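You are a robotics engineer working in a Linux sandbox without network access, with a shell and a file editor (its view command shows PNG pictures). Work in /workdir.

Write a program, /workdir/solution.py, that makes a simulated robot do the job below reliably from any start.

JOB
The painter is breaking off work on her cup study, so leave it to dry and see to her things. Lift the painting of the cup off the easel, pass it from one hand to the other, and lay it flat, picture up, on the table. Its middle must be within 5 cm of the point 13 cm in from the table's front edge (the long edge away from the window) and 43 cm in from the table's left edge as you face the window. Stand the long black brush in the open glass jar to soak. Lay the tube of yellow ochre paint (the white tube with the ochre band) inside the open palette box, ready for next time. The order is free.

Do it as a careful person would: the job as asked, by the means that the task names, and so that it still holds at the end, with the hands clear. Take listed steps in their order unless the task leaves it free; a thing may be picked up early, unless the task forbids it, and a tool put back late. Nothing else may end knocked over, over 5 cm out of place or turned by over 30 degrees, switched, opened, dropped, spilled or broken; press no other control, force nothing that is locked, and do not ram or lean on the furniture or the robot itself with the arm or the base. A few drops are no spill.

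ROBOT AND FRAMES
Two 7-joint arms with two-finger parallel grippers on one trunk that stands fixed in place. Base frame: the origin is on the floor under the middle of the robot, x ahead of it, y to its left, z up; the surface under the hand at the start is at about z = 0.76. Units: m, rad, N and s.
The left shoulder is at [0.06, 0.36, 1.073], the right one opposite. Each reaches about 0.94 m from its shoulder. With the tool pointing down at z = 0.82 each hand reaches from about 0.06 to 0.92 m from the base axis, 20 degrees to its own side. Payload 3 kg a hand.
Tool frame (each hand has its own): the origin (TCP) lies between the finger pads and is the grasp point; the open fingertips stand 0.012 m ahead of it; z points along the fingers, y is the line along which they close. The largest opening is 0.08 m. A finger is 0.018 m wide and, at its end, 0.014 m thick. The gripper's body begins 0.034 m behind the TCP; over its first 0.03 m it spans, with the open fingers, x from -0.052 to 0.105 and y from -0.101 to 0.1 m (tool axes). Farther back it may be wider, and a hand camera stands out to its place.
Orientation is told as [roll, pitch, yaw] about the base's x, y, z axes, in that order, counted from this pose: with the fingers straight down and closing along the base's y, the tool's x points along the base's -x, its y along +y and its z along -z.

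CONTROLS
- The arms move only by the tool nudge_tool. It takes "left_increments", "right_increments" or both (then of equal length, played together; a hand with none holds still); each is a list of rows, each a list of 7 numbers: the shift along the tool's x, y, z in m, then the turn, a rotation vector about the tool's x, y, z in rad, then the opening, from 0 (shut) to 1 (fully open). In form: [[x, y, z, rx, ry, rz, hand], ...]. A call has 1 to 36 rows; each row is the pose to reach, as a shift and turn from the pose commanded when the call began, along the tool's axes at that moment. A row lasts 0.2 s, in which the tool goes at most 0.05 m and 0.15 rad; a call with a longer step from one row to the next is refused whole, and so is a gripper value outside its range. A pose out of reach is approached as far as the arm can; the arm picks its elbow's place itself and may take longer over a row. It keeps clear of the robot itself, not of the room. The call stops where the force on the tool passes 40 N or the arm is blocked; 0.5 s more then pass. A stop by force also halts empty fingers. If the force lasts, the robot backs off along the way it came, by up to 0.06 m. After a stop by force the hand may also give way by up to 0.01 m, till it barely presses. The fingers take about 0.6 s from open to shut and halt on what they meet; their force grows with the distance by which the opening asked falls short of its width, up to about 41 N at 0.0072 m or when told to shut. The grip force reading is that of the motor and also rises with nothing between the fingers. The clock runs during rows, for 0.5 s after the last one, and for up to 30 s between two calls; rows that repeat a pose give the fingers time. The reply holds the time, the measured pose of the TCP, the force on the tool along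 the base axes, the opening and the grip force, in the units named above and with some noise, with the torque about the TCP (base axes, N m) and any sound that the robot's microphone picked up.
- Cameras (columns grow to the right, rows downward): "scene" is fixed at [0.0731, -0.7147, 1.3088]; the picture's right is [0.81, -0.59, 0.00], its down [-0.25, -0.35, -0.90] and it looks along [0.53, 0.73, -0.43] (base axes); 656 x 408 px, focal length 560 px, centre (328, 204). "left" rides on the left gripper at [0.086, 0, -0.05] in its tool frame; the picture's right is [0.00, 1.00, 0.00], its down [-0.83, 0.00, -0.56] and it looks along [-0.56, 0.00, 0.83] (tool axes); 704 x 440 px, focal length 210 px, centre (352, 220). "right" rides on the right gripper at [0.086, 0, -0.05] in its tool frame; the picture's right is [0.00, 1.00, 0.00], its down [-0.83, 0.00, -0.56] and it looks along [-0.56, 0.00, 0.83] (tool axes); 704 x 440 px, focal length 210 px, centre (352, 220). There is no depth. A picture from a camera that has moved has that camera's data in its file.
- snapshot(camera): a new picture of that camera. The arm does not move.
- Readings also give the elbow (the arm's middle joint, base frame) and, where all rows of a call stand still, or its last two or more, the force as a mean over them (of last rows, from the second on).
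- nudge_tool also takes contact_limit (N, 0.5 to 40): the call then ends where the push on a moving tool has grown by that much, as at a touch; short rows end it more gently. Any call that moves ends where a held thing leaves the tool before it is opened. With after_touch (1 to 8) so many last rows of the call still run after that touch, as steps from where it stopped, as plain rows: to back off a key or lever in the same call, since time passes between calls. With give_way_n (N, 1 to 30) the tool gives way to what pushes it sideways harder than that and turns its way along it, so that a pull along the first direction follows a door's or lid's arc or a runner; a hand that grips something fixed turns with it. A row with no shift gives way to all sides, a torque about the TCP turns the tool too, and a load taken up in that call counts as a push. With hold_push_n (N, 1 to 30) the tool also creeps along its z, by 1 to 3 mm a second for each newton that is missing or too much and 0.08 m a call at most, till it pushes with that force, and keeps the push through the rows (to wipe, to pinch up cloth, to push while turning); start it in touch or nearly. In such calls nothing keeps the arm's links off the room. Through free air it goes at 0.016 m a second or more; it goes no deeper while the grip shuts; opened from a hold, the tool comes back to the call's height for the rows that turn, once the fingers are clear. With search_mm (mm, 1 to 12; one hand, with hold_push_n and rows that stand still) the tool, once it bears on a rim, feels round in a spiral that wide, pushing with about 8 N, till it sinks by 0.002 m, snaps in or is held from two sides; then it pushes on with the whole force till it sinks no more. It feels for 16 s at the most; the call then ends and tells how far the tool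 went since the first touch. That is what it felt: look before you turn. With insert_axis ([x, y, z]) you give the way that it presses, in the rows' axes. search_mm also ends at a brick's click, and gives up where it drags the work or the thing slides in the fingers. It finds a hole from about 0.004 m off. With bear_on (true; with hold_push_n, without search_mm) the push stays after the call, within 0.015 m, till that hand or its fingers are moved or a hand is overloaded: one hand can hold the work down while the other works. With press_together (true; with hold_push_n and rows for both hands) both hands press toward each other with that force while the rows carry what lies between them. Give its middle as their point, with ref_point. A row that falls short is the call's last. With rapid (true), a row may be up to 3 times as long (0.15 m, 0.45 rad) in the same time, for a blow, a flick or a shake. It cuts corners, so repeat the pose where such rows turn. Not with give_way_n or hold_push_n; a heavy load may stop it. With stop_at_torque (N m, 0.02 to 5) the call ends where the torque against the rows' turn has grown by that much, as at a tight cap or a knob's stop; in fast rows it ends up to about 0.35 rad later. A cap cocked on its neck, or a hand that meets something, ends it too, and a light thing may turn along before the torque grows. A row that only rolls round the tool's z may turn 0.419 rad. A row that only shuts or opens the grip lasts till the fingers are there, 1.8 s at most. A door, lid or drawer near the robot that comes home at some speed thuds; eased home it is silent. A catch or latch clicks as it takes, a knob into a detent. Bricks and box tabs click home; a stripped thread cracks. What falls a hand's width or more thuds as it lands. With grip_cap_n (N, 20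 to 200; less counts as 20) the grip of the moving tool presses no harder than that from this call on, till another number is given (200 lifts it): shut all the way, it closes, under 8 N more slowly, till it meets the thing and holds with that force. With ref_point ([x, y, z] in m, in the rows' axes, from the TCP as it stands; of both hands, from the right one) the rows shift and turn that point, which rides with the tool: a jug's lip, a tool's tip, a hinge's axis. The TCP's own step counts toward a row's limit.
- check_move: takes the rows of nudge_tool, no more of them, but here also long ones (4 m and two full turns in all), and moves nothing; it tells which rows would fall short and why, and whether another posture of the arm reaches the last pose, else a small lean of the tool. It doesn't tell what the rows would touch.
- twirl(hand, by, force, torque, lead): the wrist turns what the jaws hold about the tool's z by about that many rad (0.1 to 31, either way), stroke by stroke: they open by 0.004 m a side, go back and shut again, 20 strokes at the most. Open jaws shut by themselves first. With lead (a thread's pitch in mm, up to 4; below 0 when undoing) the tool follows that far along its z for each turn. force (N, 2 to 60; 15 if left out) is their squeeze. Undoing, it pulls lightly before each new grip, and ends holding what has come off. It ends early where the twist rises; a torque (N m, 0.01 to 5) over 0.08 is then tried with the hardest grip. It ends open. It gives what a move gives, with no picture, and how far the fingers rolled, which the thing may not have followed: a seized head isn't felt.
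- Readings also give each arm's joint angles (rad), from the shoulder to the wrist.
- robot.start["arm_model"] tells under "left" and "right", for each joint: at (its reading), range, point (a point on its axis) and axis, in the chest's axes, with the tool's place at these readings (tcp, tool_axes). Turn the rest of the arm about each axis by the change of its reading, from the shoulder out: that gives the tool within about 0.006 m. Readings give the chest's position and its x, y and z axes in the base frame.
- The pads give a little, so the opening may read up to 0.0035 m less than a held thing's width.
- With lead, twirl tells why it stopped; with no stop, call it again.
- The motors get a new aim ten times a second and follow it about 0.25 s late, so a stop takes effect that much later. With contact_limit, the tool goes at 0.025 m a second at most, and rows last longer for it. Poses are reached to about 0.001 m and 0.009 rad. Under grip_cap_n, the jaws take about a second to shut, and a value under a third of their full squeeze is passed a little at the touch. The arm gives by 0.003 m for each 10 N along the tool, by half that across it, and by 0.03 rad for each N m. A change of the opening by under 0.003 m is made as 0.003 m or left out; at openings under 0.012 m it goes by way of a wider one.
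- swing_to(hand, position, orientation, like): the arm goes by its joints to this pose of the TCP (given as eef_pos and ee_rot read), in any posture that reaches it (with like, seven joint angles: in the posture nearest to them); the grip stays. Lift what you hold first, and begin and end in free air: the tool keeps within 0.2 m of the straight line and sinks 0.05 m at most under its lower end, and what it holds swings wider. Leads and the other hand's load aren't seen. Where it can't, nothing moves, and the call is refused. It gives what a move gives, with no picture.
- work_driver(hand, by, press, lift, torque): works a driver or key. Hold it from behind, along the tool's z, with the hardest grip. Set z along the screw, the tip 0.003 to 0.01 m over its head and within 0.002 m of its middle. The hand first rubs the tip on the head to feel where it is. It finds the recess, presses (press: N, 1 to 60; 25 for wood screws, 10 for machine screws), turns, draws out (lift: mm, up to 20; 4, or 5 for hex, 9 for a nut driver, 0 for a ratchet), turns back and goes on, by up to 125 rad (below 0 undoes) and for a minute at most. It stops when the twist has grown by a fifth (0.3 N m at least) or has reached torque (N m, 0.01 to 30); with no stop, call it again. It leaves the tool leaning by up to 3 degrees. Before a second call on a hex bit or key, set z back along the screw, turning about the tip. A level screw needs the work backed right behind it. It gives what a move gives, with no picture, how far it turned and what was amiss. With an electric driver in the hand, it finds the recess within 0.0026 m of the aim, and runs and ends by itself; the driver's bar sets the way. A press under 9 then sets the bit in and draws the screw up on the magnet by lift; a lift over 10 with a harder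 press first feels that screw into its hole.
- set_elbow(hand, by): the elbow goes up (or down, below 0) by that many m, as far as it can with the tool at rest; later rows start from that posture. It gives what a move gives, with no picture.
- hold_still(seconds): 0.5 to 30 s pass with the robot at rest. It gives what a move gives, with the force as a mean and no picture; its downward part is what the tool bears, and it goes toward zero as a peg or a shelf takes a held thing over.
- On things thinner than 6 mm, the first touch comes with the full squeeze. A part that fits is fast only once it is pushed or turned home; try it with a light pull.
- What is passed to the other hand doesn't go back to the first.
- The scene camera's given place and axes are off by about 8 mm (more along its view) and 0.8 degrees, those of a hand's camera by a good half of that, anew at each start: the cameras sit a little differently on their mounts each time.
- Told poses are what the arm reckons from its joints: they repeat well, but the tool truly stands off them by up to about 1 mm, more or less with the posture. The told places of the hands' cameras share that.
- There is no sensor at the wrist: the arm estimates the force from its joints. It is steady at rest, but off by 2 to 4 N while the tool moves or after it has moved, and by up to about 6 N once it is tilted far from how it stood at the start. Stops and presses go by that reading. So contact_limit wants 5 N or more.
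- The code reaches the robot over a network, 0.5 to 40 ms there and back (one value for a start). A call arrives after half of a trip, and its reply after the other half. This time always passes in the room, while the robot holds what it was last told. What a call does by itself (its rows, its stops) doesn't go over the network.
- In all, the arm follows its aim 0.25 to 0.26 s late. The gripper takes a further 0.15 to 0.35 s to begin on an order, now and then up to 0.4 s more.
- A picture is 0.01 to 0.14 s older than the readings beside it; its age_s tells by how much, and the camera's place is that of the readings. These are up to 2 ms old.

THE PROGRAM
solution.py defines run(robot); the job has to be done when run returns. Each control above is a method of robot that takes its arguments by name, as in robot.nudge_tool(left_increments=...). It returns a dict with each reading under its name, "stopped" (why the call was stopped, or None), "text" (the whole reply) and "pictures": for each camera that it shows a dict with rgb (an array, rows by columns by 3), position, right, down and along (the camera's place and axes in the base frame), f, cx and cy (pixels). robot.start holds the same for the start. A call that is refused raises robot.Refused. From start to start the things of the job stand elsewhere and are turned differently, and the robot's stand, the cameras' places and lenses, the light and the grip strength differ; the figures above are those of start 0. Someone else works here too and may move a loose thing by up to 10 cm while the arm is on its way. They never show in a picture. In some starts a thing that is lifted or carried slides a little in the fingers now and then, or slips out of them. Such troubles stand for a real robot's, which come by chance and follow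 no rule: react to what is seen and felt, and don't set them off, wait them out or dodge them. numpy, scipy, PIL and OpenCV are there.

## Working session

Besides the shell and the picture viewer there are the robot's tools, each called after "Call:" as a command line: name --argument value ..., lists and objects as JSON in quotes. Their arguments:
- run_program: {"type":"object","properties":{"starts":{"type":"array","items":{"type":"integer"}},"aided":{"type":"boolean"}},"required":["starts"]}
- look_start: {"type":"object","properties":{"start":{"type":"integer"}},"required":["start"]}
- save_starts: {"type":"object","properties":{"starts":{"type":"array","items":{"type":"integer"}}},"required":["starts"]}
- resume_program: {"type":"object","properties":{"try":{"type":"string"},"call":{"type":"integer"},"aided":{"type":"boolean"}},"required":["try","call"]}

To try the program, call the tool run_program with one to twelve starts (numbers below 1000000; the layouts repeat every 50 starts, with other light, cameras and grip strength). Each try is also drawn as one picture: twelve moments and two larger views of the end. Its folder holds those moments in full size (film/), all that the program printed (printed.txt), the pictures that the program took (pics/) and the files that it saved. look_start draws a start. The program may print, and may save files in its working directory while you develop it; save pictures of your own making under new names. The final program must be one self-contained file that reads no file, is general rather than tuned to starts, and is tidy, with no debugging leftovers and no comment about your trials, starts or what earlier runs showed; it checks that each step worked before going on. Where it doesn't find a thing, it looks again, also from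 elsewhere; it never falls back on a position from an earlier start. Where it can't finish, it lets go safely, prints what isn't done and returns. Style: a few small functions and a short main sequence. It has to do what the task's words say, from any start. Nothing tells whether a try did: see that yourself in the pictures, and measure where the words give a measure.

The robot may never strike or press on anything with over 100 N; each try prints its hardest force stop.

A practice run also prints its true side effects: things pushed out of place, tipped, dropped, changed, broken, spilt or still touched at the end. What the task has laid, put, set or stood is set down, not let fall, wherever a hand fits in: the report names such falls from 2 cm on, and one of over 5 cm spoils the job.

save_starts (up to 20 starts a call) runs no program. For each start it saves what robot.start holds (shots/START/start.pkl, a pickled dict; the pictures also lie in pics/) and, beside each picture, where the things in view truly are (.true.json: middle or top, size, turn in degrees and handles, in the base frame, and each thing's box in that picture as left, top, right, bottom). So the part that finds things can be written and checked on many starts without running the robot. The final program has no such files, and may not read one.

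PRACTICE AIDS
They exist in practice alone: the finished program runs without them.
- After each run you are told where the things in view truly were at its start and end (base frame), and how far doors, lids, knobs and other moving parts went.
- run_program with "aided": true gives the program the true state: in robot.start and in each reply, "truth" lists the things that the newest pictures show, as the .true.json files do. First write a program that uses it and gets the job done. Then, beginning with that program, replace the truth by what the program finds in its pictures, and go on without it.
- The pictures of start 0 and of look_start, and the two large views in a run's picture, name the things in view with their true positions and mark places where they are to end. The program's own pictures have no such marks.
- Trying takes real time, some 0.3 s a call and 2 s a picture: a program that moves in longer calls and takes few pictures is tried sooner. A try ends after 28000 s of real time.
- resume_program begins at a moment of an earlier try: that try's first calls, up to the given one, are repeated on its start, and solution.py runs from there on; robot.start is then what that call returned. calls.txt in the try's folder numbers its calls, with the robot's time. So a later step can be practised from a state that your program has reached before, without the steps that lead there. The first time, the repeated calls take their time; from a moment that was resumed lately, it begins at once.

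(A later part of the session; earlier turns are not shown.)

```bash
cd /workdir; ls; ls dev; wc -l dev/p1.py dev/p2.py dev/p3.py dev/harness.py; cat dev/build.sh; cat dev/p1.py
```

```text
dev
pics
runs
shots
solution.py
start0
view
a1.py
a2.py
a3.py
build.sh
cal.py
dump.py
ed.py
env.py
fake.py
grid.py
harness.py
jarik.py
kin.py
lg.sh
mont.py
motion.py
p1.py
p2.py
p3.py
recs.py
scan.py
sight0.py
sight1.py
sol_a3.py
stats.py
summ.py
summ2.py
tubeplan.py
util.py
  238 dev/p1.py
  195 dev/p2.py
  381 dev/p3.py
   60 dev/harness.py
  874 total
cd /workdir
if [ "$1" = final ]; then cat dev/p1.py dev/p2.py dev/p3.py > solution.py; else cat dev/p1.py dev/p2.py dev/p3.py dev/harness.py > solution.py; fi
python -c "import ast;ast.parse(open('solution.py').read())" && wc -l solution.py
"""Lays the cup painting out to dry, stands the black brush in the jar and puts the ochre tube in the palette box."""
import itertools
import warnings
from typing import NamedTuple

import cv2
import numpy as np
from scipy.optimize import least_squares
from scipy.spatial.transform import Rotation as Rot

warnings.filterwarnings("ignore", message="Gimbal lock")

X, Y, Z = LEVEL = np.eye(3)
DOWN = np.diag([-1.0, 1.0, -1.0])
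TABLE = 0.76
LONGEST = 0.716
CAMERA = np.array([0.086, 0.0, -0.05])
SHOULDER = {"left": np.array([0.06, 0.36, 1.073]), "right": np.array([0.06, -0.36, 1.073])}
PARKED = {"left": np.array([0.42, 0.45, 1.10]), "right": np.array([0.36, -0.60, 1.10])}
ELBOW_UP = [0.0, -0.4, 0.0, 2.5, 0.0, 1.1, 0.0]


class Trouble(Exception):
    """A step did not work."""


def need(result, trouble):
    if not result:
        raise Trouble(trouble)
    return result


# ---------------------------------------------------------------- geometry

class Pose(NamedTuple):
    p: np.ndarray
    R: np.ndarray = LEVEL

    def __matmul__(self, other):
        return Pose(self.p + self.R @ other.p, self.R @ other.R)

    def __add__(self, shift):
        return Pose(self.p + shift, self.R)

    def __sub__(self, shift):
        return Pose(self.p - shift, self.R)

    def inverse(self):
        return Pose(-self.R.T @ self.p, self.R.T)

    def back(self, distance):
        return Pose(self.p - self.R[:, 2] * distance, self.R)

    def off(self, other):
        """Distance between two poses, with a turn counted at a lever of 0.1 m."""
        return np.linalg.norm(self.p - other.p) + 0.1 * Rot.from_matrix(self.R.T @ other.R).magnitude()


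def unit(v):
    return np.asarray(v, float) / np.linalg.norm(v)


def turn(axis, degrees):
    return cv2.Rodrigues(unit(axis) * np.radians(degrees))[0]


def heading(v):
    return np.degrees(np.arctan2(v[1], v[0]))


def frame(z, y):
    """Tool axes with the fingers along z, closing as nearly as possible along y."""
    z = unit(z)
    y = unit(y - z * (y @ z))
    return np.c_[np.cross(y, z), y, z]


def between(a, b, step, turns=0):
    """Poses along the straight way from a to b, with so many whole turns of roll added."""
    D = a.R.T @ b.R
    roll = np.arctan2(D[1, 0] - D[0, 1], D[0, 0] + D[1, 1])
    lean = Rot.from_matrix(D @ Rot.from_rotvec(-roll * Z).as_matrix()).as_rotvec()
    roll += 2 * np.pi * turns
    n = np.ceil(max(np.linalg.norm(b.p - a.p) / step, np.hypot(roll, np.linalg.norm(lean)) / min(0.12, 5 * step), 1))
    return [Pose(a.p + (b.p - a.p) * s, a.R @ (Rot.from_rotvec(lean * s) * Rot.from_rotvec(roll * s * Z)).as_matrix())
            for s in np.arange(1, n + 1) / n]


# ---------------------------------------------------------------- arms

class Arm:
    def __init__(self, robot, name):
        self.robot, self.name = robot, name
        self.model = {key: np.array(value) for key, value in robot.start["arm_model"][name].items()}
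        self.chest = np.array(robot.start["chest position"])
        self.seat = np.zeros(6)
        self.asked_opening = 0.08
        self.holding, self.taken_at = False, None
        self.read(robot.start)

    def read(self, reply):
        self.pose = Pose(np.array(reply[self.name + "_eef_pos"]),
                         Rot.from_euler("xyz", reply[self.name + "_ee_rot"]).as_matrix() @ DOWN)
        self.q = np.array(reply[self.name + "_joint angles"])
        self.opening = reply[self.name + "_opening"]
        if self.holding and (self.opening < 0.0015 or "left the tool" in str(reply["stopped"])):
            self.holding = False
            raise Trouble(f"it slipped from the {self.name} hand")
        return reply["stopped"]

    def forward(self, q):
        """The tool's pose at these joint angles, and a point on each joint's axis and its direction."""
        link, points, axes = Pose(self.chest), [], []
        for point, axis, angle in zip(self.model["point"], self.model["axis"], q - self.model["at"]):
            points.append(link.p + link.R @ point)
            axes.append(link.R @ axis)
            spin = turn(axis, np.degrees(angle))
            link = link @ Pose(point - spin @ point, spin)
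        return link @ Pose(self.model["tcp"], self.model["tool_axes"].T), np.array(points), np.array(axes)

    def posture(self, goal):
        """Joint angles at a pose with the elbow up, and the whole turns of roll that keep the last joint in range."""
        q = self.q
        for aim in between(self.pose, goal, 0.04) + [goal] * 8:
            for _ in range(2):
                at, points, axes = self.forward(q)
                miss = np.r_[aim.p - at.p, 0.3 * cv2.Rodrigues(aim.R @ at.R.T)[0].ravel(), -0.03 * q[2]]
                J = np.r_[np.cross(axes, at.p - points).T, 0.3 * axes.T, 0.03 * np.eye(7)[2:3]]
                q = q + np.linalg.solve(J.T @ J + 2e-3 * np.eye(7), J.T @ miss)
        over = np.round((q[6] - self.model["range"][6].mean()) / (2 * np.pi))
        q[6] -= 2 * np.pi * over
        return q, -over * np.sign(axes[6] @ goal.R[:, 2])

    def slack(self, goal):
        """How far each joint is from its nearer limit at a pose."""
        q, (low, high) = self.posture(goal)[0], self.model["range"].T
        return np.minimum(q - low, high - q)

    def stretch(self, pose):
        """The distance from the shoulder to the wrist at a pose; at LONGEST the arm is straight."""
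        wrist = pose.back(0.207).p - SHOULDER[self.name]
        along = wrist @ pose.R[:, 2]
        return np.hypot(along, np.sqrt(wrist @ wrist - along ** 2) - 0.088)

    def way(self, goal, step=0.04):
        return between(self.pose, goal, step, self.posture(goal)[1])

    def rows(self, poses):
        rows, last = [], np.zeros(3)
        for shift, spin in (self.pose.inverse() @ pose for pose in poses):
            spin = Rot.from_matrix(spin).as_rotvec()
            last = spin - 2 * np.pi * unit(spin) if spin @ last < -1 else spin
            rows.append([*shift, *last, self.asked_opening / 0.08])
        return {self.name + "_increments": np.round(rows, 5).tolist()}

    def reaches(self, poses):
        thinned = poses[::-(len(poses) // 36 + 1)][::-1]
        return "would fall short" not in self.robot.check_move(**self.rows(thinned))["text"]

    def play(self, poses, **options):
        """Goes through the poses; tells whether it was stopped."""
        return any(self.read(self.robot.nudge_tool(**self.rows(poses[k:k + 24]), **options))
                   for k in range(0, len(poses), 24))

    def follow(self, poses, within=0.012):
        if self.play(poses) or self.pose.off(poses[-1]) > within:
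            raise Trouble(f"the {self.name} hand stopped short")

    def move(self, goal, step=0.035):
        self.follow(between(self.pose, goal, step))

    def feel(self, goal, step=0.005):
        """Moves slowly until it gets there or touches something; tells whether it touched."""
        return self.play(between(self.pose, goal, step), contact_limit=8)

    def settle(self, goal, early):
        """Feels its way to a pose, and allows a touch only so early."""
        self.feel(goal)
        need(np.linalg.norm(self.pose.p - goal.p) < early, f"the {self.name} hand met something")

    def swing(self, goal, like):
        if self.read(self.robot.swing_to(hand=self.name, position=goal.p.tolist(), like=list(map(float, like)),
                                         orientation=Rot.from_matrix(goal.R @ DOWN).as_euler("xyz").tolist())):
            raise Trouble(f"the {self.name} arm was stopped")

    def travel(self, goal, step=0.04, within=0.012):
        """A long move through free air: straight where the arm can, else by its joints."""
        way = self.way(goal, step)
        if self.reaches(way):
            return self.follow(way, within)
        self.rise(1.0)
        self.swing(goal + Z * max(1.0 - goal.p[2], 0), self.posture(goal)[0])
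        self.follow(between(self.pose, goal, step), within)

    def rise(self, height):
        inward = (SHOULDER[self.name] - self.pose.p) * [1, 1, 0]
        if self.pose.p[2] < height:
            self.play(between(self.pose, self.pose + (Z + 0.2 * inward) * (height - self.pose.p[2]), 0.035))

    def park(self):
        home = Pose(PARKED[self.name], DOWN)
        if self.pose.off(home) > 0.01:
            self.rise(1.06)
            try:
                self.swing(home, ELBOW_UP)
            except self.robot.Refused:
                self.play(self.way(home))
                self.swing(home, ELBOW_UP)

    def jaws(self, opening, **options):
        self.asked_opening, self.holding = min(opening, 0.08), False
        return self.play([self.pose] * 3, **options)

    def grasp(self, thinnest, thickest, force=200):
        if self.jaws(0, grip_cap_n=force):
            self.play([self.pose.back(0.001)] * 3)
        if not thinnest < self.opening < thickest:
            self.jaws(self.opening + 0.02)
            raise Trouble(f"the {self.name} hand missed its grip")
        self.holding, self.taken_at = True, self.pose

    def look(self):
        self.read(self.robot.hold_still(seconds=0.5))
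        return View(self.robot.snapshot(camera=self.name)["pictures"][self.name], self.seat)

    def aim(self, eye, target, ahead=None):
        """Takes the camera to eye, with target in the part of the picture that the fingers leave free."""
        sight = unit(np.subtract(target, eye))
        across = unit(np.cross(sight, turn(Z, heading(sight) if ahead is None else ahead) @ -X))
        R = frame(turn(across, 15) @ sight, across)
        pose = Pose(eye - R @ CAMERA, R)
        if self.stretch(pose) > LONGEST - 0.02:
            return self.aim(eye + 0.01 * unit((SHOULDER[self.name] - eye) * [1, 1, 0]), target, ahead)
        self.travel(pose, within=0.1)

    def view(self, eye, target, ahead=None):
        self.aim(eye, target, ahead)
        return self.look()
```

```bash
cd /workdir; cat dev/p2.py
```

```text
# ---------------------------------------------------------------- cameras

class View:
    """A hand camera's picture; seat is how far the camera sits off its told place (shift, turn)."""

    def __init__(self, picture, seat):
        self.picture = picture
        self.f, self.centre = float(picture["f"]), np.float32([picture["cx"], picture["cy"]])
        self.tone = np.log(picture["rgb"][:275].astype(np.float32) + 6)  # the fingers begin below these rows
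        self.reseat(seat)

    def reseat(self, seat):
        told = np.c_[self.picture["right"], self.picture["down"], self.picture["along"]]
        self.eye = self.picture["position"] + told @ seat[:3]
        self.axes = told @ Rot.from_rotvec(seat[3:]).as_matrix()

    def pixels(self, points):
        d = (points - self.eye.astype(points.dtype)) @ self.axes.astype(points.dtype)
        return d[..., :2] * (self.f / np.maximum(d[..., 2:], 1e-3)) + self.centre

    def rays(self, pixels):
        return np.c_[(pixels - self.centre) / self.f, np.ones(len(pixels))] @ self.axes.T

    def sample(self, points):
        """Log colours at a table of points; NaN where they are out of view."""
        return cv2.remap(self.tone, np.float32(self.pixels(points) - 0.5), None, cv2.INTER_LINEAR,
                         borderValue=(np.nan,) * 3)


def keypoints(view, cell=0.0012):
    """Marks on the table as seen from above: their places, pixels and descriptors."""
    plan = np.stack(np.broadcast_arrays(np.arange(0.15, 1.1, cell)[:, None], np.arange(-0.7, 0.8, cell), TABLE + 0.01), -1)
    grey = 16 * np.exp(view.sample(plan).mean(-1) / 2)
    near = np.uint8(np.isfinite(grey) & (np.linalg.norm(plan - view.eye, axis=-1) < 0.62))
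    keys, descriptors = cv2.SIFT_create(contrastThreshold=0.015).detectAndCompute(
        np.uint8(np.nan_to_num(grey).clip(0, 255)), cv2.erode(near, np.ones((15, 15))))
    places = plan[0, 0] + cell * np.reshape([(key.pt[1], key.pt[0], 0) for key in keys], (-1, 3))
    return places, view.pixels(places), descriptors


def calibrate(groups):
    """The seats of the cameras, one for each group of views, at which the rays to the same marks meet."""
    marked = [(view, *keypoints(view)) for group in groups for view in group]
    shared, usual = [], np.repeat([0.005, 0.008], 3)
    for (a, at_a, px_a, keys_a), (b, at_b, px_b, keys_b) in itertools.combinations(marked, 2):
        if min(len(at_a), len(at_b)) > 1 and np.linalg.norm(a.eye - b.eye) > 0.05:
            same = [(m.queryIdx, m.trainIdx) for m, n in cv2.BFMatcher().knnMatch(keys_a, keys_b, k=2)
                    if m.distance < 0.8 * n.distance and np.linalg.norm(at_a[m.queryIdx] - at_b[m.trainIdx]) < 0.05]
            i, j = np.array(same, int).reshape(-1, 2).T
            shared.append((a, px_a[i], b, px_b[j]))

    def gaps(x):
        for group, seat in zip(groups, x.reshape(-1, 6) * usual):
            for view in group:
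                view.reseat(seat)
        skew = [(np.cross(a.rays(i), b.rays(j)), b.eye - a.eye) for a, i, b, j in shared]
        return np.concatenate([n @ base / np.linalg.norm(n, axis=1) / 0.001 for n, base in skew] + [x / 2])

    x = np.zeros(6 * len(groups))
    for loss in ("soft_l1", "cauchy"):
        x = least_squares(gaps, x, loss=loss).x
    gaps(x)
    return x.reshape(-1, 6) * usual


# ---------------------------------------------------------------- what the things look like
# A look is a list of point pairs in a thing's own frame, each with the contrast that is expected between them.

BRIGHT, WARM, YELLOW = np.ones(3) / 3, np.array([1, 0, -1]), np.array([0.5, 0.5, -1])


def pairs(a, b, colour=(0, 0, 0), change=0, weight=1):
    """Points a have more of a colour than points b, or differ from them; with a weight below 0 they are alike."""
    a, b = np.broadcast_arrays(*(np.stack(np.broadcast_arrays(*p), -1).reshape(-1, 3) for p in (a, b)))
    return np.c_[a, b, np.tile([*colour, change, weight / len(a)], (len(a), 1))]


def outline(length, width, z, gap, **contrast):
    """Pairs across the four sides of a rectangle, from inside to outside."""
    s = np.linspace(-0.45, 0.45, 7)
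    sides = [[(s * length, k * (width / 2 + g), z) for g in (-gap, gap)] for k in (1, -1)]
    ends = [[(k * (length / 2 + g), s * width, z) for g in (-gap, gap)] for k in (1, -1)]
    return np.vstack([pairs(*edge, **contrast) for edge in sides + ends])


def ring(a, b, n, x=0, y=0):
    t = np.linspace(0, 2 * np.pi, n, endpoint=False)
    return x + a * np.cos(t), y + b * np.sin(t), 0


def corner_look():
    """The table's front left corner: two long edges with plain table inside them."""
    y, x = np.linspace(-1.2, -0.05, 40), np.linspace(0.02, 0.25, 12)
    return np.vstack([pairs((g, y, 0), (-g, y, 0), change=1.5) for g in (0.004, 0.012)]
                     + [pairs((g, y, 0), (g + 0.015, y, 0), change=1.5, weight=-0.5) for g in (0.004, 0.02, 0.036)]
                     + [pairs((x, g, 0), (x, -g, 0), 2 * BRIGHT) for g in (0.004, 0.012)]
                     + [pairs((x, -g, 0), (x, -g - 0.03, 0), change=1.5, weight=-0.5) for g in (0.004, 0.034)])


def painting_look():
    """From the middle, x to the picture's right and z out of it: the outline, the dark coffee, the saucer's shadow."""
    x, y = np.array([[-0.075, -0.05, -0.025], [-0.054, -0.061, -0.066]])
    return np.vstack([outline(0.24, 0.18, 0.002, gap, change=2) for gap in (0.002, 0.007)]
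                     + [pairs(ring(0.046, 0.026, 10, 0.025, 0.038), ring(0.022, 0.008, 10, 0.025, 0.038), 2 * BRIGHT, weight=4)]
                     + [pairs((x, y + g, 0), (x, y, 0), 3 * BRIGHT) for g in (0.018, -0.018)])


def lying_brush_look():
    """From the tip, x along the handle: tan bristles, a bright ferrule and a long grey line on the brown table."""
    head, handle = np.linspace(0.004, 0.054, 6), np.linspace(0.07, 0.29, 14)
    return np.vstack([pairs((head, 0, 0), (head, g, 0), 2 * BRIGHT, weight=2) for g in (0.009, -0.009)]
                     + [pairs((handle, 0, 0), (handle, g, 0), -2 * WARM, change=2, weight=2) for g in (0.007, -0.007)]
                     + [pairs((handle, 0.007, 0), (handle, -0.007, 0), change=2, weight=-2),
                        pairs((0.003, 0, 0), ([-0.003, -0.01], 0, 0), 1.5 * BRIGHT),
                        pairs((0.052, 0, 0), ([0.063, 0.07], 0, 0), 1.5 * BRIGHT, weight=0.5),
                        pairs((0.008, 0, 0), ([0.03, 0.045], 0, 0), 4 * WARM, weight=0.5)])


def upright_brush_look():
    """The same frame, seen along y: a dark line against the room."""
    head, handle = np.linspace(0.004, 0.05, 6), np.linspace(0.065, 0.2, 14)
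    return np.vstack([pairs((handle, 0, g), (handle, 0, 0), 1.5 * BRIGHT, change=0.5, weight=2) for g in (0.008, -0.008)]
                     + [pairs((head, 0, g), (head, 0, 0), change=2, weight=0.5) for g in (0.007, -0.007)]
                     + [pairs((handle, 0, 0.008), (handle, 0, -0.008), change=2, weight=-1),
                        pairs(([0.045, 0.052], 0, 0), ([0.07, 0.063], 0, 0), BRIGHT)])


def standing_brush_look():
    """The same frame: the part of the handle that stands out of the jar, darker than what was there before."""
    handle = np.linspace(0.08, 0.3, 30)
    return np.vstack([pairs((handle, 0, g), (handle, 0, 0), 2 * BRIGHT) for g in (0.008, -0.008)])


def jar_look():
    """The golden ring round the jar's neck."""
    gold, inside, outside = (ring(r, r, 32) for r in (0.0285, 0.022, 0.035))
    return np.vstack([pairs(gold, beside, BRIGHT + 6 * YELLOW) for beside in (inside, outside)]
                     + [pairs(inside, outside, change=2, weight=-0.3)])


def tube_look(on_table):
    """From the middle, x toward the cap: an ochre band on white and a dark cap; on the table also the white outline."""
    x, y = np.linspace(-0.042, 0.008, 4), np.array([-0.006, 0, 0.006])
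    half, z = 0.0125 + (0.04 - x) * 0.055, 0.001 + x * 0.12
    rows = [pairs((0.022, y, 0.014), (white, y, 0.013), 1.5 * YELLOW, weight=2) for white in (0.007, 0.036, -0.02)]
    if not on_table:
        return np.vstack(rows + [pairs((white, y, 0.01), (0.048, y * 0.6, 0.01), BRIGHT, weight=2) for white in (0.036, 0, -0.03)]
                         + [pairs((x[:3], 0, 0), (x[:3] + 0.012, g, 0.003), change=2, weight=-2) for g in (0.008, -0.008)])
    return np.vstack(rows + [pairs((x, k * (half - g), z), (x, k * (half + g), z), 0.8 * BRIGHT) for k in (1, -1) for g in (0.003, 0.008)]
                     + [pairs((0.022, y, 0.014), (0.022, g, 0.005), BRIGHT + YELLOW) for g in (0.024, -0.024)]
                     + [pairs((-0.046, y, -0.005), (-0.054, y, -0.005), 0.8 * BRIGHT),
                        pairs((0.036, y, 0.01), (0.048, y, 0.01), 0.8 * BRIGHT)])


def box_look():
    """From the middle of the white floor, y toward the row of paint blobs: the floor, the rim, the dark blobs."""
    x, y = np.array([[-0.137, -0.1, -0.136, -0.03], [0.061, 0.09, 0.011, 0.07]])
    return np.vstack([outline(0.315, 0.23, 0, gap, colour=BRIGHT - WARM, weight=0.5) for gap in (0.006, 0.02)]
                     + [outline(0.335, 0.25, 0.025, 0.002, colour=2 * BRIGHT, weight=1.5),
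                        pairs((-x, -y, 0), (x, y, 0.003), BRIGHT, weight=2)])


def match(views, look, places, axes, least=1):
    """How well a look agrees with the views at each pose, up to 1; least is the part of it that should be in view."""
    look, places, axes = map(np.float32, (look, places, axes))
    points, colour, change = np.r_[look[:, :3], look[:, 3:6]], look[:, 6:9], look[:, 9]
    weight, scores = look[:, 10] / look[:, 10].clip(0).sum(), []
    for k in range(0, len(places), 2000):
        placed = points @ axes[k:k + 2000].transpose(0, 2, 1) + places[k:k + 2000, None]
        d = np.subtract(*np.split(np.array([view.sample(placed) for view in views]), 2, axis=2))
        agree = np.tanh(np.einsum("vnpc,pc->vnp", d, colour) + change * np.sqrt(np.einsum("vnpc,vnpc->vnp", d, d)))
        seen = np.isfinite(agree).sum(0)
        scores.append(np.nansum(agree, 0) / seen.clip(1) @ weight / np.maximum((seen > 0) @ weight.clip(0), least))
    return np.concatenate(scores)


def find(views, look, guess, span, enough, tries=5000, least=1, about=np.zeros(3)):
    """The best pose of a look within a span of a guess (m and degrees, its own axes); None if it agrees too little."""
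    span, random = np.r_[span[:3], np.radians(span[3:])], np.random.default_rng(0)

    def poses(x):
        spin = Rot.from_euler("xyz", x[:, 3:]).as_matrix()
        return guess.p + (x[:, :3] + about - spin @ about) @ guess.R.T, guess.R @ spin

    x = (np.arange(tries)[:, None] * np.sqrt([2, 3, 5, 7, 11, 13]) % 1 * 2 - 1) * span
    score, step = match(views, look, *poses(x), least), np.minimum(span, [0.008] * 3 + [0.1] * 3)
    for keep in (300, 200, 120, 80, 50, 30, 20, 12, 8, 5, 3, 2, 1, 1, 1, 1):
        size = 3000 // max(keep, 5)
        noise = random.normal(size=(keep, size, 6)) * step * np.linspace(0, 1, size)[:, None] ** 2
        brood = (x[np.argsort(-score)[:keep], None] + noise).clip(-1.1 * span, 1.1 * span)
        scores = match(views, look, *poses(brood.reshape(-1, 6)), least).reshape(keep, size)
        x, score, step = brood[np.arange(keep), scores.argmax(1)], scores.max(1), step * 0.9
    return Pose(*(part[0] for part in poses(x))) if score[0] > enough else None
```

```bash
cd /workdir; cat dev/p3.py; cat dev/harness.py
```

```text
CORNER, PAINTING, JAR, BOX = corner_look(), painting_look(), jar_look(), box_look()
LYING_BRUSH, UPRIGHT_BRUSH, STANDING_BRUSH = lying_brush_look(), upright_brush_look(), standing_brush_look()
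TUBE, BOXED_TUBE = tube_look(True), tube_look(False)


def search(arm, viewpoints, *what, **options):
    """Looks from one place after another until the last two pictures show the thing; None if none do."""
    views = []
    for eye, target, ahead in viewpoints:
        views.append(arm.view(eye, (*target, TABLE), ahead))
        found = len(views) > 1 and find(views[-2:], *what, **options)
        if found:
            return found


def survey(left, right):
    """Calibrates the hand cameras on what lies on the table, and finds the table's front left corner."""
    middle = [((0.58, 0.04, 1.10), (0.58, -0.12), -70), ((0.38, -0.12, 1.10), (0.56, -0.14), 0),
              ((0.50, -0.20, 1.08), (0.55, -0.12), 50)]
    tours = {left: [((0.30, 0.45, 1.18), (0.40, 0.45), 0), ((0.58, 0.50, 1.18), (0.58, 0.40), -90), *middle],
             right: [((0.27, -0.25, 1.12), (0.36, -0.25), 0), *middle, ((0.62, -0.36, 1.10), (0.66, -0.24), 110)]}
    groups = []
    for arm, tour in tours.items():
        groups.append([arm.view(eye, (*target, TABLE), ahead) for eye, target, ahead in tour])
        arm.park()
    left.seat, right.seat = calibrate(groups)
    corner = CORNER, Pose(np.array([0.3, 0.7, TABLE])), [0.2, 0.25, 0, 0, 0, 10], 0.15, 20000
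    again = [((0.25, 0.60, 1.20), (0.28, 0.60), 0), ((0.45, 0.50, 1.20), (0.40, 0.50), -90),
             ((0.30, 0.30, 1.20), (0.30, 0.40), 60)]
    return need(find(groups[0][:2] + groups[1][:2], *corner) or search(left, again, *corner), "the table was not found")


# ---------------------------------------------------------------- the painting

LEFT_EDGE = Pose(np.array([-0.105, 0.068, 0]), turn(Z, -5) @ frame(X, Z))
RIGHT_EDGE = Pose(np.array([0.098, 0, 0]), frame(-X, Z))
HANDOVER = Pose(np.array([0.46, 0.08, 0.97]), turn(Z, -68))


def lift_painting(left, right):
    """The left hand takes the painting off the easel by its edge while the right one watches."""
    viewpoints = [((0.45, -0.15, 1.14), (0.85, 0.1), 25), ((0.45, 0.10, 1.14), (0.88, 0.12), 0),
                  ((0.38, -0.05, 1.20), (0.75, 0.1), 10), ((0.55, -0.05, 1.18), (0.85, 0.15), 30)]
    standing = Pose(np.array([0.78, 0.12, 0.86]), turn(Z, -85) @ turn(X, 55))
    painting = need(search(right, viewpoints, PAINTING, standing, [0.2, 0.12, 0.17, 15, 20, 20], 0.7, 200000),
                    "the painting was not found on the easel")
    near = [0.02, 0.02, 0.02, 8, 8, 8]
    view = right.view(painting.p + painting.R @ [0.03, 0, 0.22] + Z * 0.1, painting.p)
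    painting = need(find([view], PAINTING, painting, near, 0.7), "the painting is not where it was seen")
    left.travel((painting @ LEFT_EDGE).back(0.06) + Z * 0.13)
    left.jaws(0.044)
    left.move((painting @ LEFT_EDGE).back(0.06) + Z * 0.04)
    left.settle((painting @ LEFT_EDGE).back(0.06), 0.01)
    painting = need(find([right.look()], PAINTING, painting, near, 0.7), "the painting is not where it was seen")
    grip = painting @ LEFT_EDGE + painting.R[:, 2] * 0.001
    left.settle(grip.back(0.04), 0.004)
    left.settle(grip, 0.004)
    left.grasp(0.002, 0.007)
    left.move(left.pose + painting.R @ [0, 0.025, 0.01], 0.008)
    left.move(left.pose + Z * 0.06 - X * 0.02, 0.02)


def held_painting(view, arm, edge):
    """The painting as it is seen in a hand, where it may have slid or turned between the pads."""
    return find([view], PAINTING, arm.pose @ edge.inverse(), [0.025, 0.03, 0, 0, 0, 35], 0.6, 20000, about=edge.p)


def pass_painting(left, right):
    """Holds the painting out flat and takes it over with the right hand."""
    right.travel(Pose(np.array([0.45, -0.25, 1.15]), DOWN))
    left.travel(HANDOVER @ LEFT_EDGE, 0.025)
    views = (right.view(HANDOVER.p + HANDOVER.R @ [0.15, side, 0.25], HANDOVER.p) for side in (0, 0.06, -0.06))
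    seen = filter(None, (held_painting(view, left, LEFT_EDGE) for view in views))
    grip = need(next(seen, None), "the painting was not seen in the left hand") @ RIGHT_EDGE
    right.travel(grip.back(0.09) + Z * 0.1)
    right.move(grip.back(0.06))
    right.move(grip, 0.015)
    right.grasp(0.002, 0.007)
    right.taken_at = None
    left.jaws(0.06)
    left.move(left.pose.back(0.07))
    left.move(Pose(left.pose.p + Z * 0.12 + Y * 0.05, turn(left.pose.R[:, 2], 40) @ left.pose.R))


def lay_painting(left, right, goal):
    """Stands the painting on its far edge, grips it anew at the very rim, lowers it and lets it slide off a finger."""
    def leaning(tilt, gap):
        return goal @ Pose(np.array([-0.12, 0, gap]), turn(Y, -tilt)) @ Pose(X * 0.121)

    def seen():
        return held_painting(left.look(), right, RIGHT_EDGE) or right.pose @ RIGHT_EDGE.inverse()

    left.aim(goal.p + [0.03, 0.30, 0.36], goal.p + Z * 0.05)
    right.travel(leaning(60, 0.04) @ RIGHT_EDGE, 0.025)
    grip = seen().inverse() @ right.pose
    right.move(leaning(60, 0.02) @ grip, 0.01)
    right.feel(leaning(60, -0.003) @ grip)
    rim = Pose(np.array([0.117, 0, 0]), RIGHT_EDGE.R)
    painting = seen()
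    right.jaws(0.012)
    right.move(painting @ rim, 0.005)
    right.grasp(0.002, 0.007)
    right.taken_at = None
    right.follow([leaning(tilt, 0.003) @ rim for tilt in np.linspace(60, 24, 13)])
    for opening in (0.03, 0.055, 0.08):
        right.jaws(opening)
    lower_finger = goal @ Pose(np.array([0.12, 0, 0.012]), turn(Y, -50) @ rim.R)
    right.play(between(right.pose, lower_finger @ Pose(np.array([0, 0.04, -0.012])), 0.006))
    right.move(right.pose + goal.R[:, 0] * 0.02, 0.005)
    right.move(right.pose + goal.R[:, 0] * 0.03 + Z * 0.15)


def dry_painting(left, right, corner):
    goal = corner @ Pose(np.array([0.13, -0.43, 0]), turn(Z, -90))
    lift_painting(left, right)
    pass_painting(left, right)
    lay_painting(left, right, goal)
    painting = find([left.look()], PAINTING, goal + Z * 0.002, [0.12, 0.12, 0, 0, 0, 45], 0.65, 30000)
    need(painting and np.linalg.norm(painting.p - goal.p) < 0.04, "the painting does not lie in its place")


# ---------------------------------------------------------------- the palette box

OVER_BOX = [((0.38, -0.25, 1.12), (0.60, -0.25), 0), ((0.55, -0.22, 1.12), (0.70, -0.25), 0),
            ((0.58, 0.04, 1.10), (0.62, -0.15), -70), ((0.60, -0.36, 1.10), (0.68, -0.24), 60)]


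def find_box(arm):
    return need(search(arm, OVER_BOX, BOX, Pose(np.array([0.6, -0.25, TABLE + 0.01])), [0.3, 0.3, 0, 0, 0, 180], 0.45, 60000),
                "the palette box was not found")


def hand_points(opening):
    """Points on the fingers, the gripper's body and its camera, in the tool's frame."""
    fingers = [(x, side * (opening / 2 + y), z) for side in (1, -1) for x in (0.009, -0.009)
               for z, thickness in ((0.012, 0.014), (-0.008, 0.014), (-0.03, 0.026)) for y in (0, thickness)]
    body = [(x, y, -0.034) for y in np.linspace(-0.1, 0.1, 41) for x in (0.02, -0.02)]
    rest = [(x, y, z) for y in (-0.015, 0, 0.015)
            for x, z in ((-0.04, -0.036), (-0.052, -0.036), (-0.052, -0.05), (0.09, -0.043), (0.072, -0.06), (0.1, -0.058), (0.108, -0.073))]
    return np.array(fingers + body + rest)


def box_clearance(points, box):
    local = (points - box.p) @ box.R
    outside = np.max(np.abs(local[:, :2]) - [0.1675, 0.125], axis=1)
    walls = np.maximum(np.abs(outside + 0.0025) - 0.0025, local[:, 2] - 0.025)
    return np.minimum(walls, np.maximum(outside, local[:, 2] - 0.015)).min()


# ---------------------------------------------------------------- the brush

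BRUSH_MIDDLE, BRUSH_GRIP = X * 0.1525, 0.215
BRUSH_HEIGHT, JAR_FLOOR, JAR_RING = 0.005, TABLE + 0.004, TABLE + 0.077


def find_brush(left, right, corner):
    """Looks for the brush along the front of the table, first on the right and then on the left."""
    on_right = [((0.25, -0.25, 1.14), (0.32, -0.25), 0), ((0.38, -0.12, 1.14), (0.42, -0.14), 0),
                ((0.45, -0.05, 1.12), (0.42, -0.2), -70), ((0.40, -0.40, 1.12), (0.40, -0.25), 80)]
    on_left = [((0.35, 0.15, 1.18), (0.45, 0.15), 0), ((0.40, 0.40, 1.18), (0.50, 0.40), 0),
               ((0.55, 0.45, 1.18), (0.55, 0.35), -70)]
    for arm, viewpoints, middle, span in ((right, on_right, (0.15, -0.92), (0.16, 0.33)), (left, on_left, (0.25, -0.42), (0.27, 0.35))):
        guess = corner @ Pose(np.r_[middle, BRUSH_HEIGHT] - BRUSH_MIDDLE)
        brush = search(arm, viewpoints, LYING_BRUSH, guess, [*span, 0, 0, 0, 180], 0.72, 300000, about=BRUSH_MIDDLE)
        arm.park()
        if brush:
            return brush
    raise Trouble("the brush was not found")


def choose_brush_grip(arms, brush, box):
    """The best grip that an arm reaches; a direct one is fit for standing the brush in the jar."""
    options = []
    for arm, along, side, tilt in itertools.product(arms, (BRUSH_GRIP, 0.15, 0.09, 0.045, 0.26), (1, -1), (0, 20, -20)):
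        grip = brush @ Pose(np.array([along, 0, 0.0085 + abs(tilt) * 1e-4]), frame(-Z, side * Y) @ turn(Y, tilt))
        direct = (arm.name, along, tilt) == ("left", BRUSH_GRIP, 0)
        slack = min(*arm.slack(grip), arm.posture(grip)[0][3] - 0.7)
        crowded = arm.name == "left" and np.linalg.norm((grip.back(0.15).p - SHOULDER["right"])[:2]) < 0.23
        clear = box_clearance(hand_points(0.035) @ grip.R.T + grip.p, box) > 0.006
        if slack > (0.03 if direct else -0.12) and clear and not crowded:
            options.append((2 * direct + min(slack, 0.4) - 2 * abs(along - 0.15) - abs(tilt) / 100, arm, grip, direct))
    for _, arm, grip, direct in sorted(options, key=lambda option: -option[0]):
        if arm.reaches(arm.way(grip + Z * 0.1) + between(grip + Z * 0.1, grip, 0.04)):
            return arm, grip, direct
    raise Trouble("no hand reaches the brush")


def pick_brush(arm, grip, brush):
    """Picks the brush off the table. Gives the hold on it."""
    hold = grip.inverse() @ brush
    arm.travel(grip + Z * 0.1)
    arm.jaws(0.035)
    brush = find([arm.look()], LYING_BRUSH, brush, [0.002, 0.015, 0, 0, 0, 4], 0.52, least=0.3, about=hold.inverse().p)
    grip = need(brush, "the brush is not where it was seen") @ hold.inverse()
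    arm.move(grip + Z * 0.045)
    arm.settle(grip, 0.004)
    arm.grasp(0.002, 0.013)
    hold = arm.pose.inverse() @ brush
    arm.move(arm.pose + Z * 0.06, 0.012)
    return hold


def lay_brush_within_reach(arm, hold, corner):
    """Lays the brush along the front of the table, where the left hand can take it as it needs."""
    places = [corner @ Pose(np.array([0.09, -0.76, BRUSH_HEIGHT]), turn(Z, way)) @ Pose(-BRUSH_MIDDLE) @ hold.inverse()
              for way in (90, -90)]
    place = max(places, key=lambda pose: min(arm.slack(pose)))
    arm.travel(place + Z * 0.06, 0.025)
    arm.settle(place, 0.02)
    arm.jaws(0.035)
    arm.park()


def stand_brush(left, right, hold, jar):
    """Lowers the brush into the jar, bristles first and leaning a little, while the right hand's camera watches."""
    ahead = turn(Z, heading(jar.p - SHOULDER["left"]) - 50) @ X
    across = np.cross(Z, ahead)

    def dipped(height, lean, aside=0):
        tip = np.r_[jar.p[:2], JAR_FLOOR + height] - ahead * aside
        return Pose(tip, turn(across, lean) @ np.c_[Z, across, -ahead])

    def see_jar(view):
        return need(find([view], JAR, jar, [0.13, 0.13, 0, 0, 0, 0], 0.33, 20000), "the jar is not where it was seen")

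    left.move(left.pose + Z * 0.18, 0.025)
    closing = turn(Z, -30) @ (dipped(0, 0) @ hold.inverse()).R[:, 1]
    left.travel(Pose(np.array([0.5, 0.5, 1.16]), frame(-Z, closing)), 0.03)
    before = right.view(jar.p - turn(Z, 100) @ ahead * 0.22 + Z * 0.227, jar.p + Z * 0.085)
    jar = see_jar(before)
    left.travel(dipped(0.165, 12) @ hold.inverse(), 0.025)
    for _ in range(4):
        view = right.look()
        jar = see_jar(view)
        brush = need(find([view], UPRIGHT_BRUSH, left.pose @ hold, [0.05, 0, 0.006, 0, 35, 0], 0.68, 20000, 0.6,
                          about=hold.inverse().p), "the brush was not seen in the hand")
        hold = left.pose.inverse() @ brush
        if np.linalg.norm(brush.p - dipped(0.125, 12).p) > 0.012:
            left.move(dipped(0.125, 12) @ hold.inverse(), 0.015)
            continue
        for stage in ((0.125, 12), (0.08, 12), (0.02, 18, 0.012), (-0.01, 18, 0.014)):
            if left.feel(dipped(*stage) @ hold.inverse(), 0.008):
                break
        if (left.pose @ hold).p[2] < JAR_FLOOR + 0.02 and see_jar(right.look()).off(jar) < 0.015:
            break
        left.move(dipped(0.14, 12) @ hold.inverse(), 0.01)
    else:
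        raise Trouble("the brush did not go into the jar")
    left.jaws(0.03)
    left.move(left.pose.back(0.05), 0.015)
    left.move(left.pose - ahead * 0.05 + Z * 0.12)
    change = right.look()
    change.tone -= before.tone
    need(find([change], STANDING_BRUSH, dipped(0, 25, 0.025), [0.01, 0, 0.02, 0, 25, 0], 0.3, least=0.7),
         "the brush was not seen standing in the jar")


def soak_brush(left, right, corner):
    viewpoints = [((0.58, 0.50, 1.18), (0.60, 0.40), -90), ((0.50, 0.40, 1.16), (0.64, 0.40), 0),
                  ((0.62, 0.55, 1.15), (0.62, 0.52), -60), ((0.58, 0.25, 1.15), (0.62, 0.25), -20)]
    jar = need(search(left, viewpoints, JAR, Pose(np.array([0.62, 0.38, JAR_RING])), [0.3, 0.35, 0, 0, 0, 0], 0.33, 80000),
               "the jar was not found")
    left.park()
    for _ in range(3):
        box = find_box(right)
        brush = find_brush(left, right, corner)
        arm, grip, direct = choose_brush_grip((left, right), brush, box)
        hold = pick_brush(arm, grip, brush)
        if direct:
            return stand_brush(left, right, hold, jar)
        lay_brush_within_reach(arm, hold, corner)
    raise Trouble("the left hand does not reach the brush")


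# ---------------------------------------------------------------- the tube

TUBE_HEIGHT = TABLE + 0.007
TUBE_BAND, TUBE_CAP = (0.022, 0.025), (0.053, 0.015)  # how far from the middle, how wide


def tube_grips(arm, tube, box):
    """Pinches of the tube that keep the hand off the table and the box, each with a cost, its opening and its hold."""
    pinches = [(*TUBE_BAND, skew, 0) for skew in range(-55, 56, 5)] + [(*TUBE_CAP, 0, aside) for aside in (0, 0.005, -0.005)]
    for (along, width, skew, aside), tilt, lean, side in itertools.product(pinches, range(-45, 46, 5), range(-15, 16, 5), (1, -1)):
        pinched = tube @ Pose(np.array([along - abs(skew) * 2e-4, aside, 0.004]), turn(Z, skew))
        R = tube.R @ turn(X, lean) @ turn(Z, skew) @ frame(-Z, side * Y) @ turn(Y, tilt)
        opening = min((width + 0.018 * abs(np.sin(np.radians(skew)))) / np.cos(np.radians(skew)) + 0.011, 0.08)
        grip, points = Pose(pinched.p, R).back(0.007), hand_points(opening) @ R.T
        grip += Z * max(TABLE + 0.002 - grip.p[2] - points[:, 2].min(), 0)
        overreach, clearance = arm.stretch(grip) - LONGEST, box_clearance(points + grip.p, box)
        if R[2, 0] > -0.27 and grip.p[2] < TABLE + 0.024 and overreach < 0.003 and clearance > -0.002:
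            cost = abs(skew) / 60 + abs(tilt) / 80 + abs(lean) / 30 + along * 40 + abs(aside) * 50
            cost += max(0.007 - clearance, 0) * 300 + max(overreach + 0.008, 0) * 60
            yield cost, grip, opening, grip.inverse() @ pinched @ Pose(np.array([-along, 0, -0.004]))


def pick_tube(arm, tube, box):
    """Pinches the tube from the sides, as squarely as the arm can, and lifts it. Gives the hold on it."""
    for _, grip, opening, hold in sorted(tube_grips(arm, tube, box), key=lambda option: option[0])[:60]:
        hover = grip.back(0.02) + Z * 0.06
        if arm.slack(grip)[6] > 0.15 and arm.reaches(arm.way(hover) + between(hover, grip.back(0.004), 0.03)):
            break
    else:
        raise Trouble("no grip on the tube is within reach")
    arm.travel(hover)
    arm.jaws(opening)
    seen = need(find([arm.look()], TUBE, tube, [0.012, 0.012, 0, 0, 0, 10], 0.65, least=0.6), "the tube is not where it was seen")
    grip += (seen.p - tube.p) / 2
    arm.move(grip + Z * 0.04, 0.015)
    arm.settle(grip, 0.007)
    arm.grasp(0.009, 0.04, force=20)
    arm.move(arm.pose + Z * 0.055 - X * 0.005, 0.012)
    return hold


def stow_tube(left, right, corner):
    box = find_box(right)
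    tube = need(search(right, OVER_BOX[1::-1] + OVER_BOX[2:], TUBE, Pose(np.array([0.7, -0.25, TUBE_HEIGHT])),
                       [0.35, 0.3, 0, 0, 0, 180], 0.6, 300000), "the tube was not found")
    view = right.view(tube.p + [-0.13, 0, 0.25], tube.p)
    tube = need(find([view], TUBE, tube, [0.12, 0.12, 0, 0, 0, 180], 0.7, 60000), "the tube is not where it was seen")
    left.aim(box.p + [-0.05, 0.33, 0.32], box.p)
    hold = pick_tube(right, tube, box)
    for _ in range(3):
        spot = Pose((box @ Pose(np.array([0.025, -0.035, 0.006]))).p, (right.pose @ hold).R)
        right.move(spot @ hold.inverse() + Z * 0.045, 0.025)
        seen = find([left.look()], BOX, box, [0.12, 0.12, 0, 0, 0, 35], 0.4, 20000) or box
        box, moved = seen, seen.off(box) > 0.015
        if not moved:
            break
    right.settle(spot @ hold.inverse(), 0.018)
    right.jaws(right.opening + 0.02)
    right.move(right.pose + Z * 0.15)
    need(find([right.view(box.p + [-0.05, 0, 0.3], box.p)], BOXED_TUBE, spot, [0.04, 0.04, 0, 0, 0, 45], 0.5),
         "the tube was not seen in the box")


# ---------------------------------------------------------------- the job

def let_go(arm):
    """Puts back or sets down what a hand holds, and draws the hand away."""
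    if arm.holding:
        if arm.taken_at and arm.pose.off(arm.taken_at) > 0.1:
            arm.travel(arm.taken_at + Z * 0.08, 0.025)
        arm.feel(arm.taken_at or arm.pose + Z * (TABLE - arm.pose.p[2]))
    if arm.pose.p[2] < 1.0:
        arm.jaws(arm.opening + 0.015)
        arm.play(between(arm.pose, arm.pose.back(0.06), 0.015))
    arm.park()
    arm.jaws(0.08)


def attempt(task, step, arms, *arguments):
    """Tries a step up to three times, clearing the hands after each try."""
    failures = Trouble, arms[0].robot.Refused
    for _ in range(3):
        try:
            result, why = step(*arms, *arguments), None
        except failures as trouble:
            result, why = None, trouble
        for arm in sorted(arms, key=lambda arm: arm.holding):
            try:
                let_go(arm)
            except failures as trouble:
                print(f"The {arm.name} hand could not be cleared: {trouble}")
        if not why:
            return result
    print(f"Not done: {task} ({why})")


def run(robot):
    arms = Arm(robot, "left"), Arm(robot, "right")
    for arm in arms:
        arm.park()
    corner = attempt("the whole job", survey, arms)
    if corner:
        attempt("laying the painting on the table", dry_painting, arms, corner)
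        attempt("standing the brush in the jar", soak_brush, arms, corner)
        attempt("laying the tube in the palette box", stow_tube, arms, corner)


# ======== dev harness
import pickle, sys, time
np.set_printoptions(precision=3, suppress=True, linewidth=190)
LOG = open('log.txt', 'w'); PICS = []; FINDS = []; NOW = [0]; TR = {}
def log(*a): print('%6.1f' % NOW[0], *a, file=LOG, flush=True)
def who():
    f = sys._getframe(2)
    while f.f_code.co_name in ('search', 'held_painting', 'see_jar', 'play', 'follow', 'move', 'feel', 'travel', 'jaws', 'swing', 'aim', 'view', 'look', '_read', 'wrapped', '<lambda>', '<genexpr>', 'seen', 'rise', 'settle'): f = f.f_back
    return '%s:%d' % (f.f_code.co_name, f.f_lineno)
def ypr(R): return np.round(Rot.from_matrix(R).as_euler('xyz', degrees=True), 1)
_read0 = Arm.read
def _read(self, reply):
    s = _read0(self, reply); NOW[0] = reply['time_s']
    TR.update({t['name']: t for t in reply.get('truth', [])})
    if s: log('  STOP', self.name, who(), s[:70], self.pose.p, 'o', self.opening)
    for line in reply['text'].split('\n'):
        if 'sound' in line.lower(): log('  !', who(), line[:150])
    return s
Arm.read = _read
_look0 = Arm.look
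def wrapped(self):
    v = _look0(self); v.n = len(PICS); PICS.append(dict(cam=self.name, pic=v.picture, who=who(), pose=tuple(self.pose), q=self.q)); return v
Arm.look = wrapped
_find0 = find
def find(views, look, guess, span, enough, tries=5000, least=1, about=np.zeros(3)):
    r = _find0(views, look, guess, span, -9, tries, least, about); s = match(views, look, r.p[None], r.R[None], least)[0]
    name = next((k for k, v in globals().items() if v is look), 'part')
    FINDS.append(dict(name=name, views=[v.n for v in views], guess=tuple(guess), span=span, enough=enough, tries=tries, least=least, about=about, found=tuple(r), score=s, who=who()))
    log('find', name, who(), [v.n for v in views], '%.2f' % s, 'ok' if s > enough else 'NO', r.p, ypr(r.R), 'off %.3f' % r.off(guess))
    return r if s > enough else None
def _note(name):
    f0 = getattr(Arm, name)
    def wrapped(self, *a, **k):
        r = f0(self, *a, **k)
        if name != 'reaches' or not r: log(' ', name, self.name[0], who(), r, self.pose.p, 'o', self.opening, 'q', self.q.round(2))
        return r
    setattr(Arm, name, wrapped)
for _n in ('grasp', 'feel', 'reaches'): _note(_n)
_swing0 = Arm.swing
def _swing(self, goal, like):
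    if like is not ELBOW_UP: log('  SWING', self.name, who(), goal.p)
    return _swing0(self, goal, like)
Arm.swing = _swing
_attempt0 = attempt
def attempt(task, step, arms, *a):
    def wrapped(*b):
        log('==', step.__name__)
        try: return step(*b)
        except Exception as e:
            log('TROUBLE', e); print('T', step.__name__, e); raise
    return _attempt0(task, wrapped, arms, *a)
_cal0 = calibrate; SEATS = {}
def calibrate(g):
    s = _cal0(g); SEATS.update(left=s[0], right=s[1]); log('seats', s.ravel() * 1000); return s
_run0 = run
def run(robot):
    try: _run0(robot)
    finally: pickle.dump(dict(pics=PICS, finds=FINDS, seats=SEATS), open('dump.pkl', 'wb'))
```

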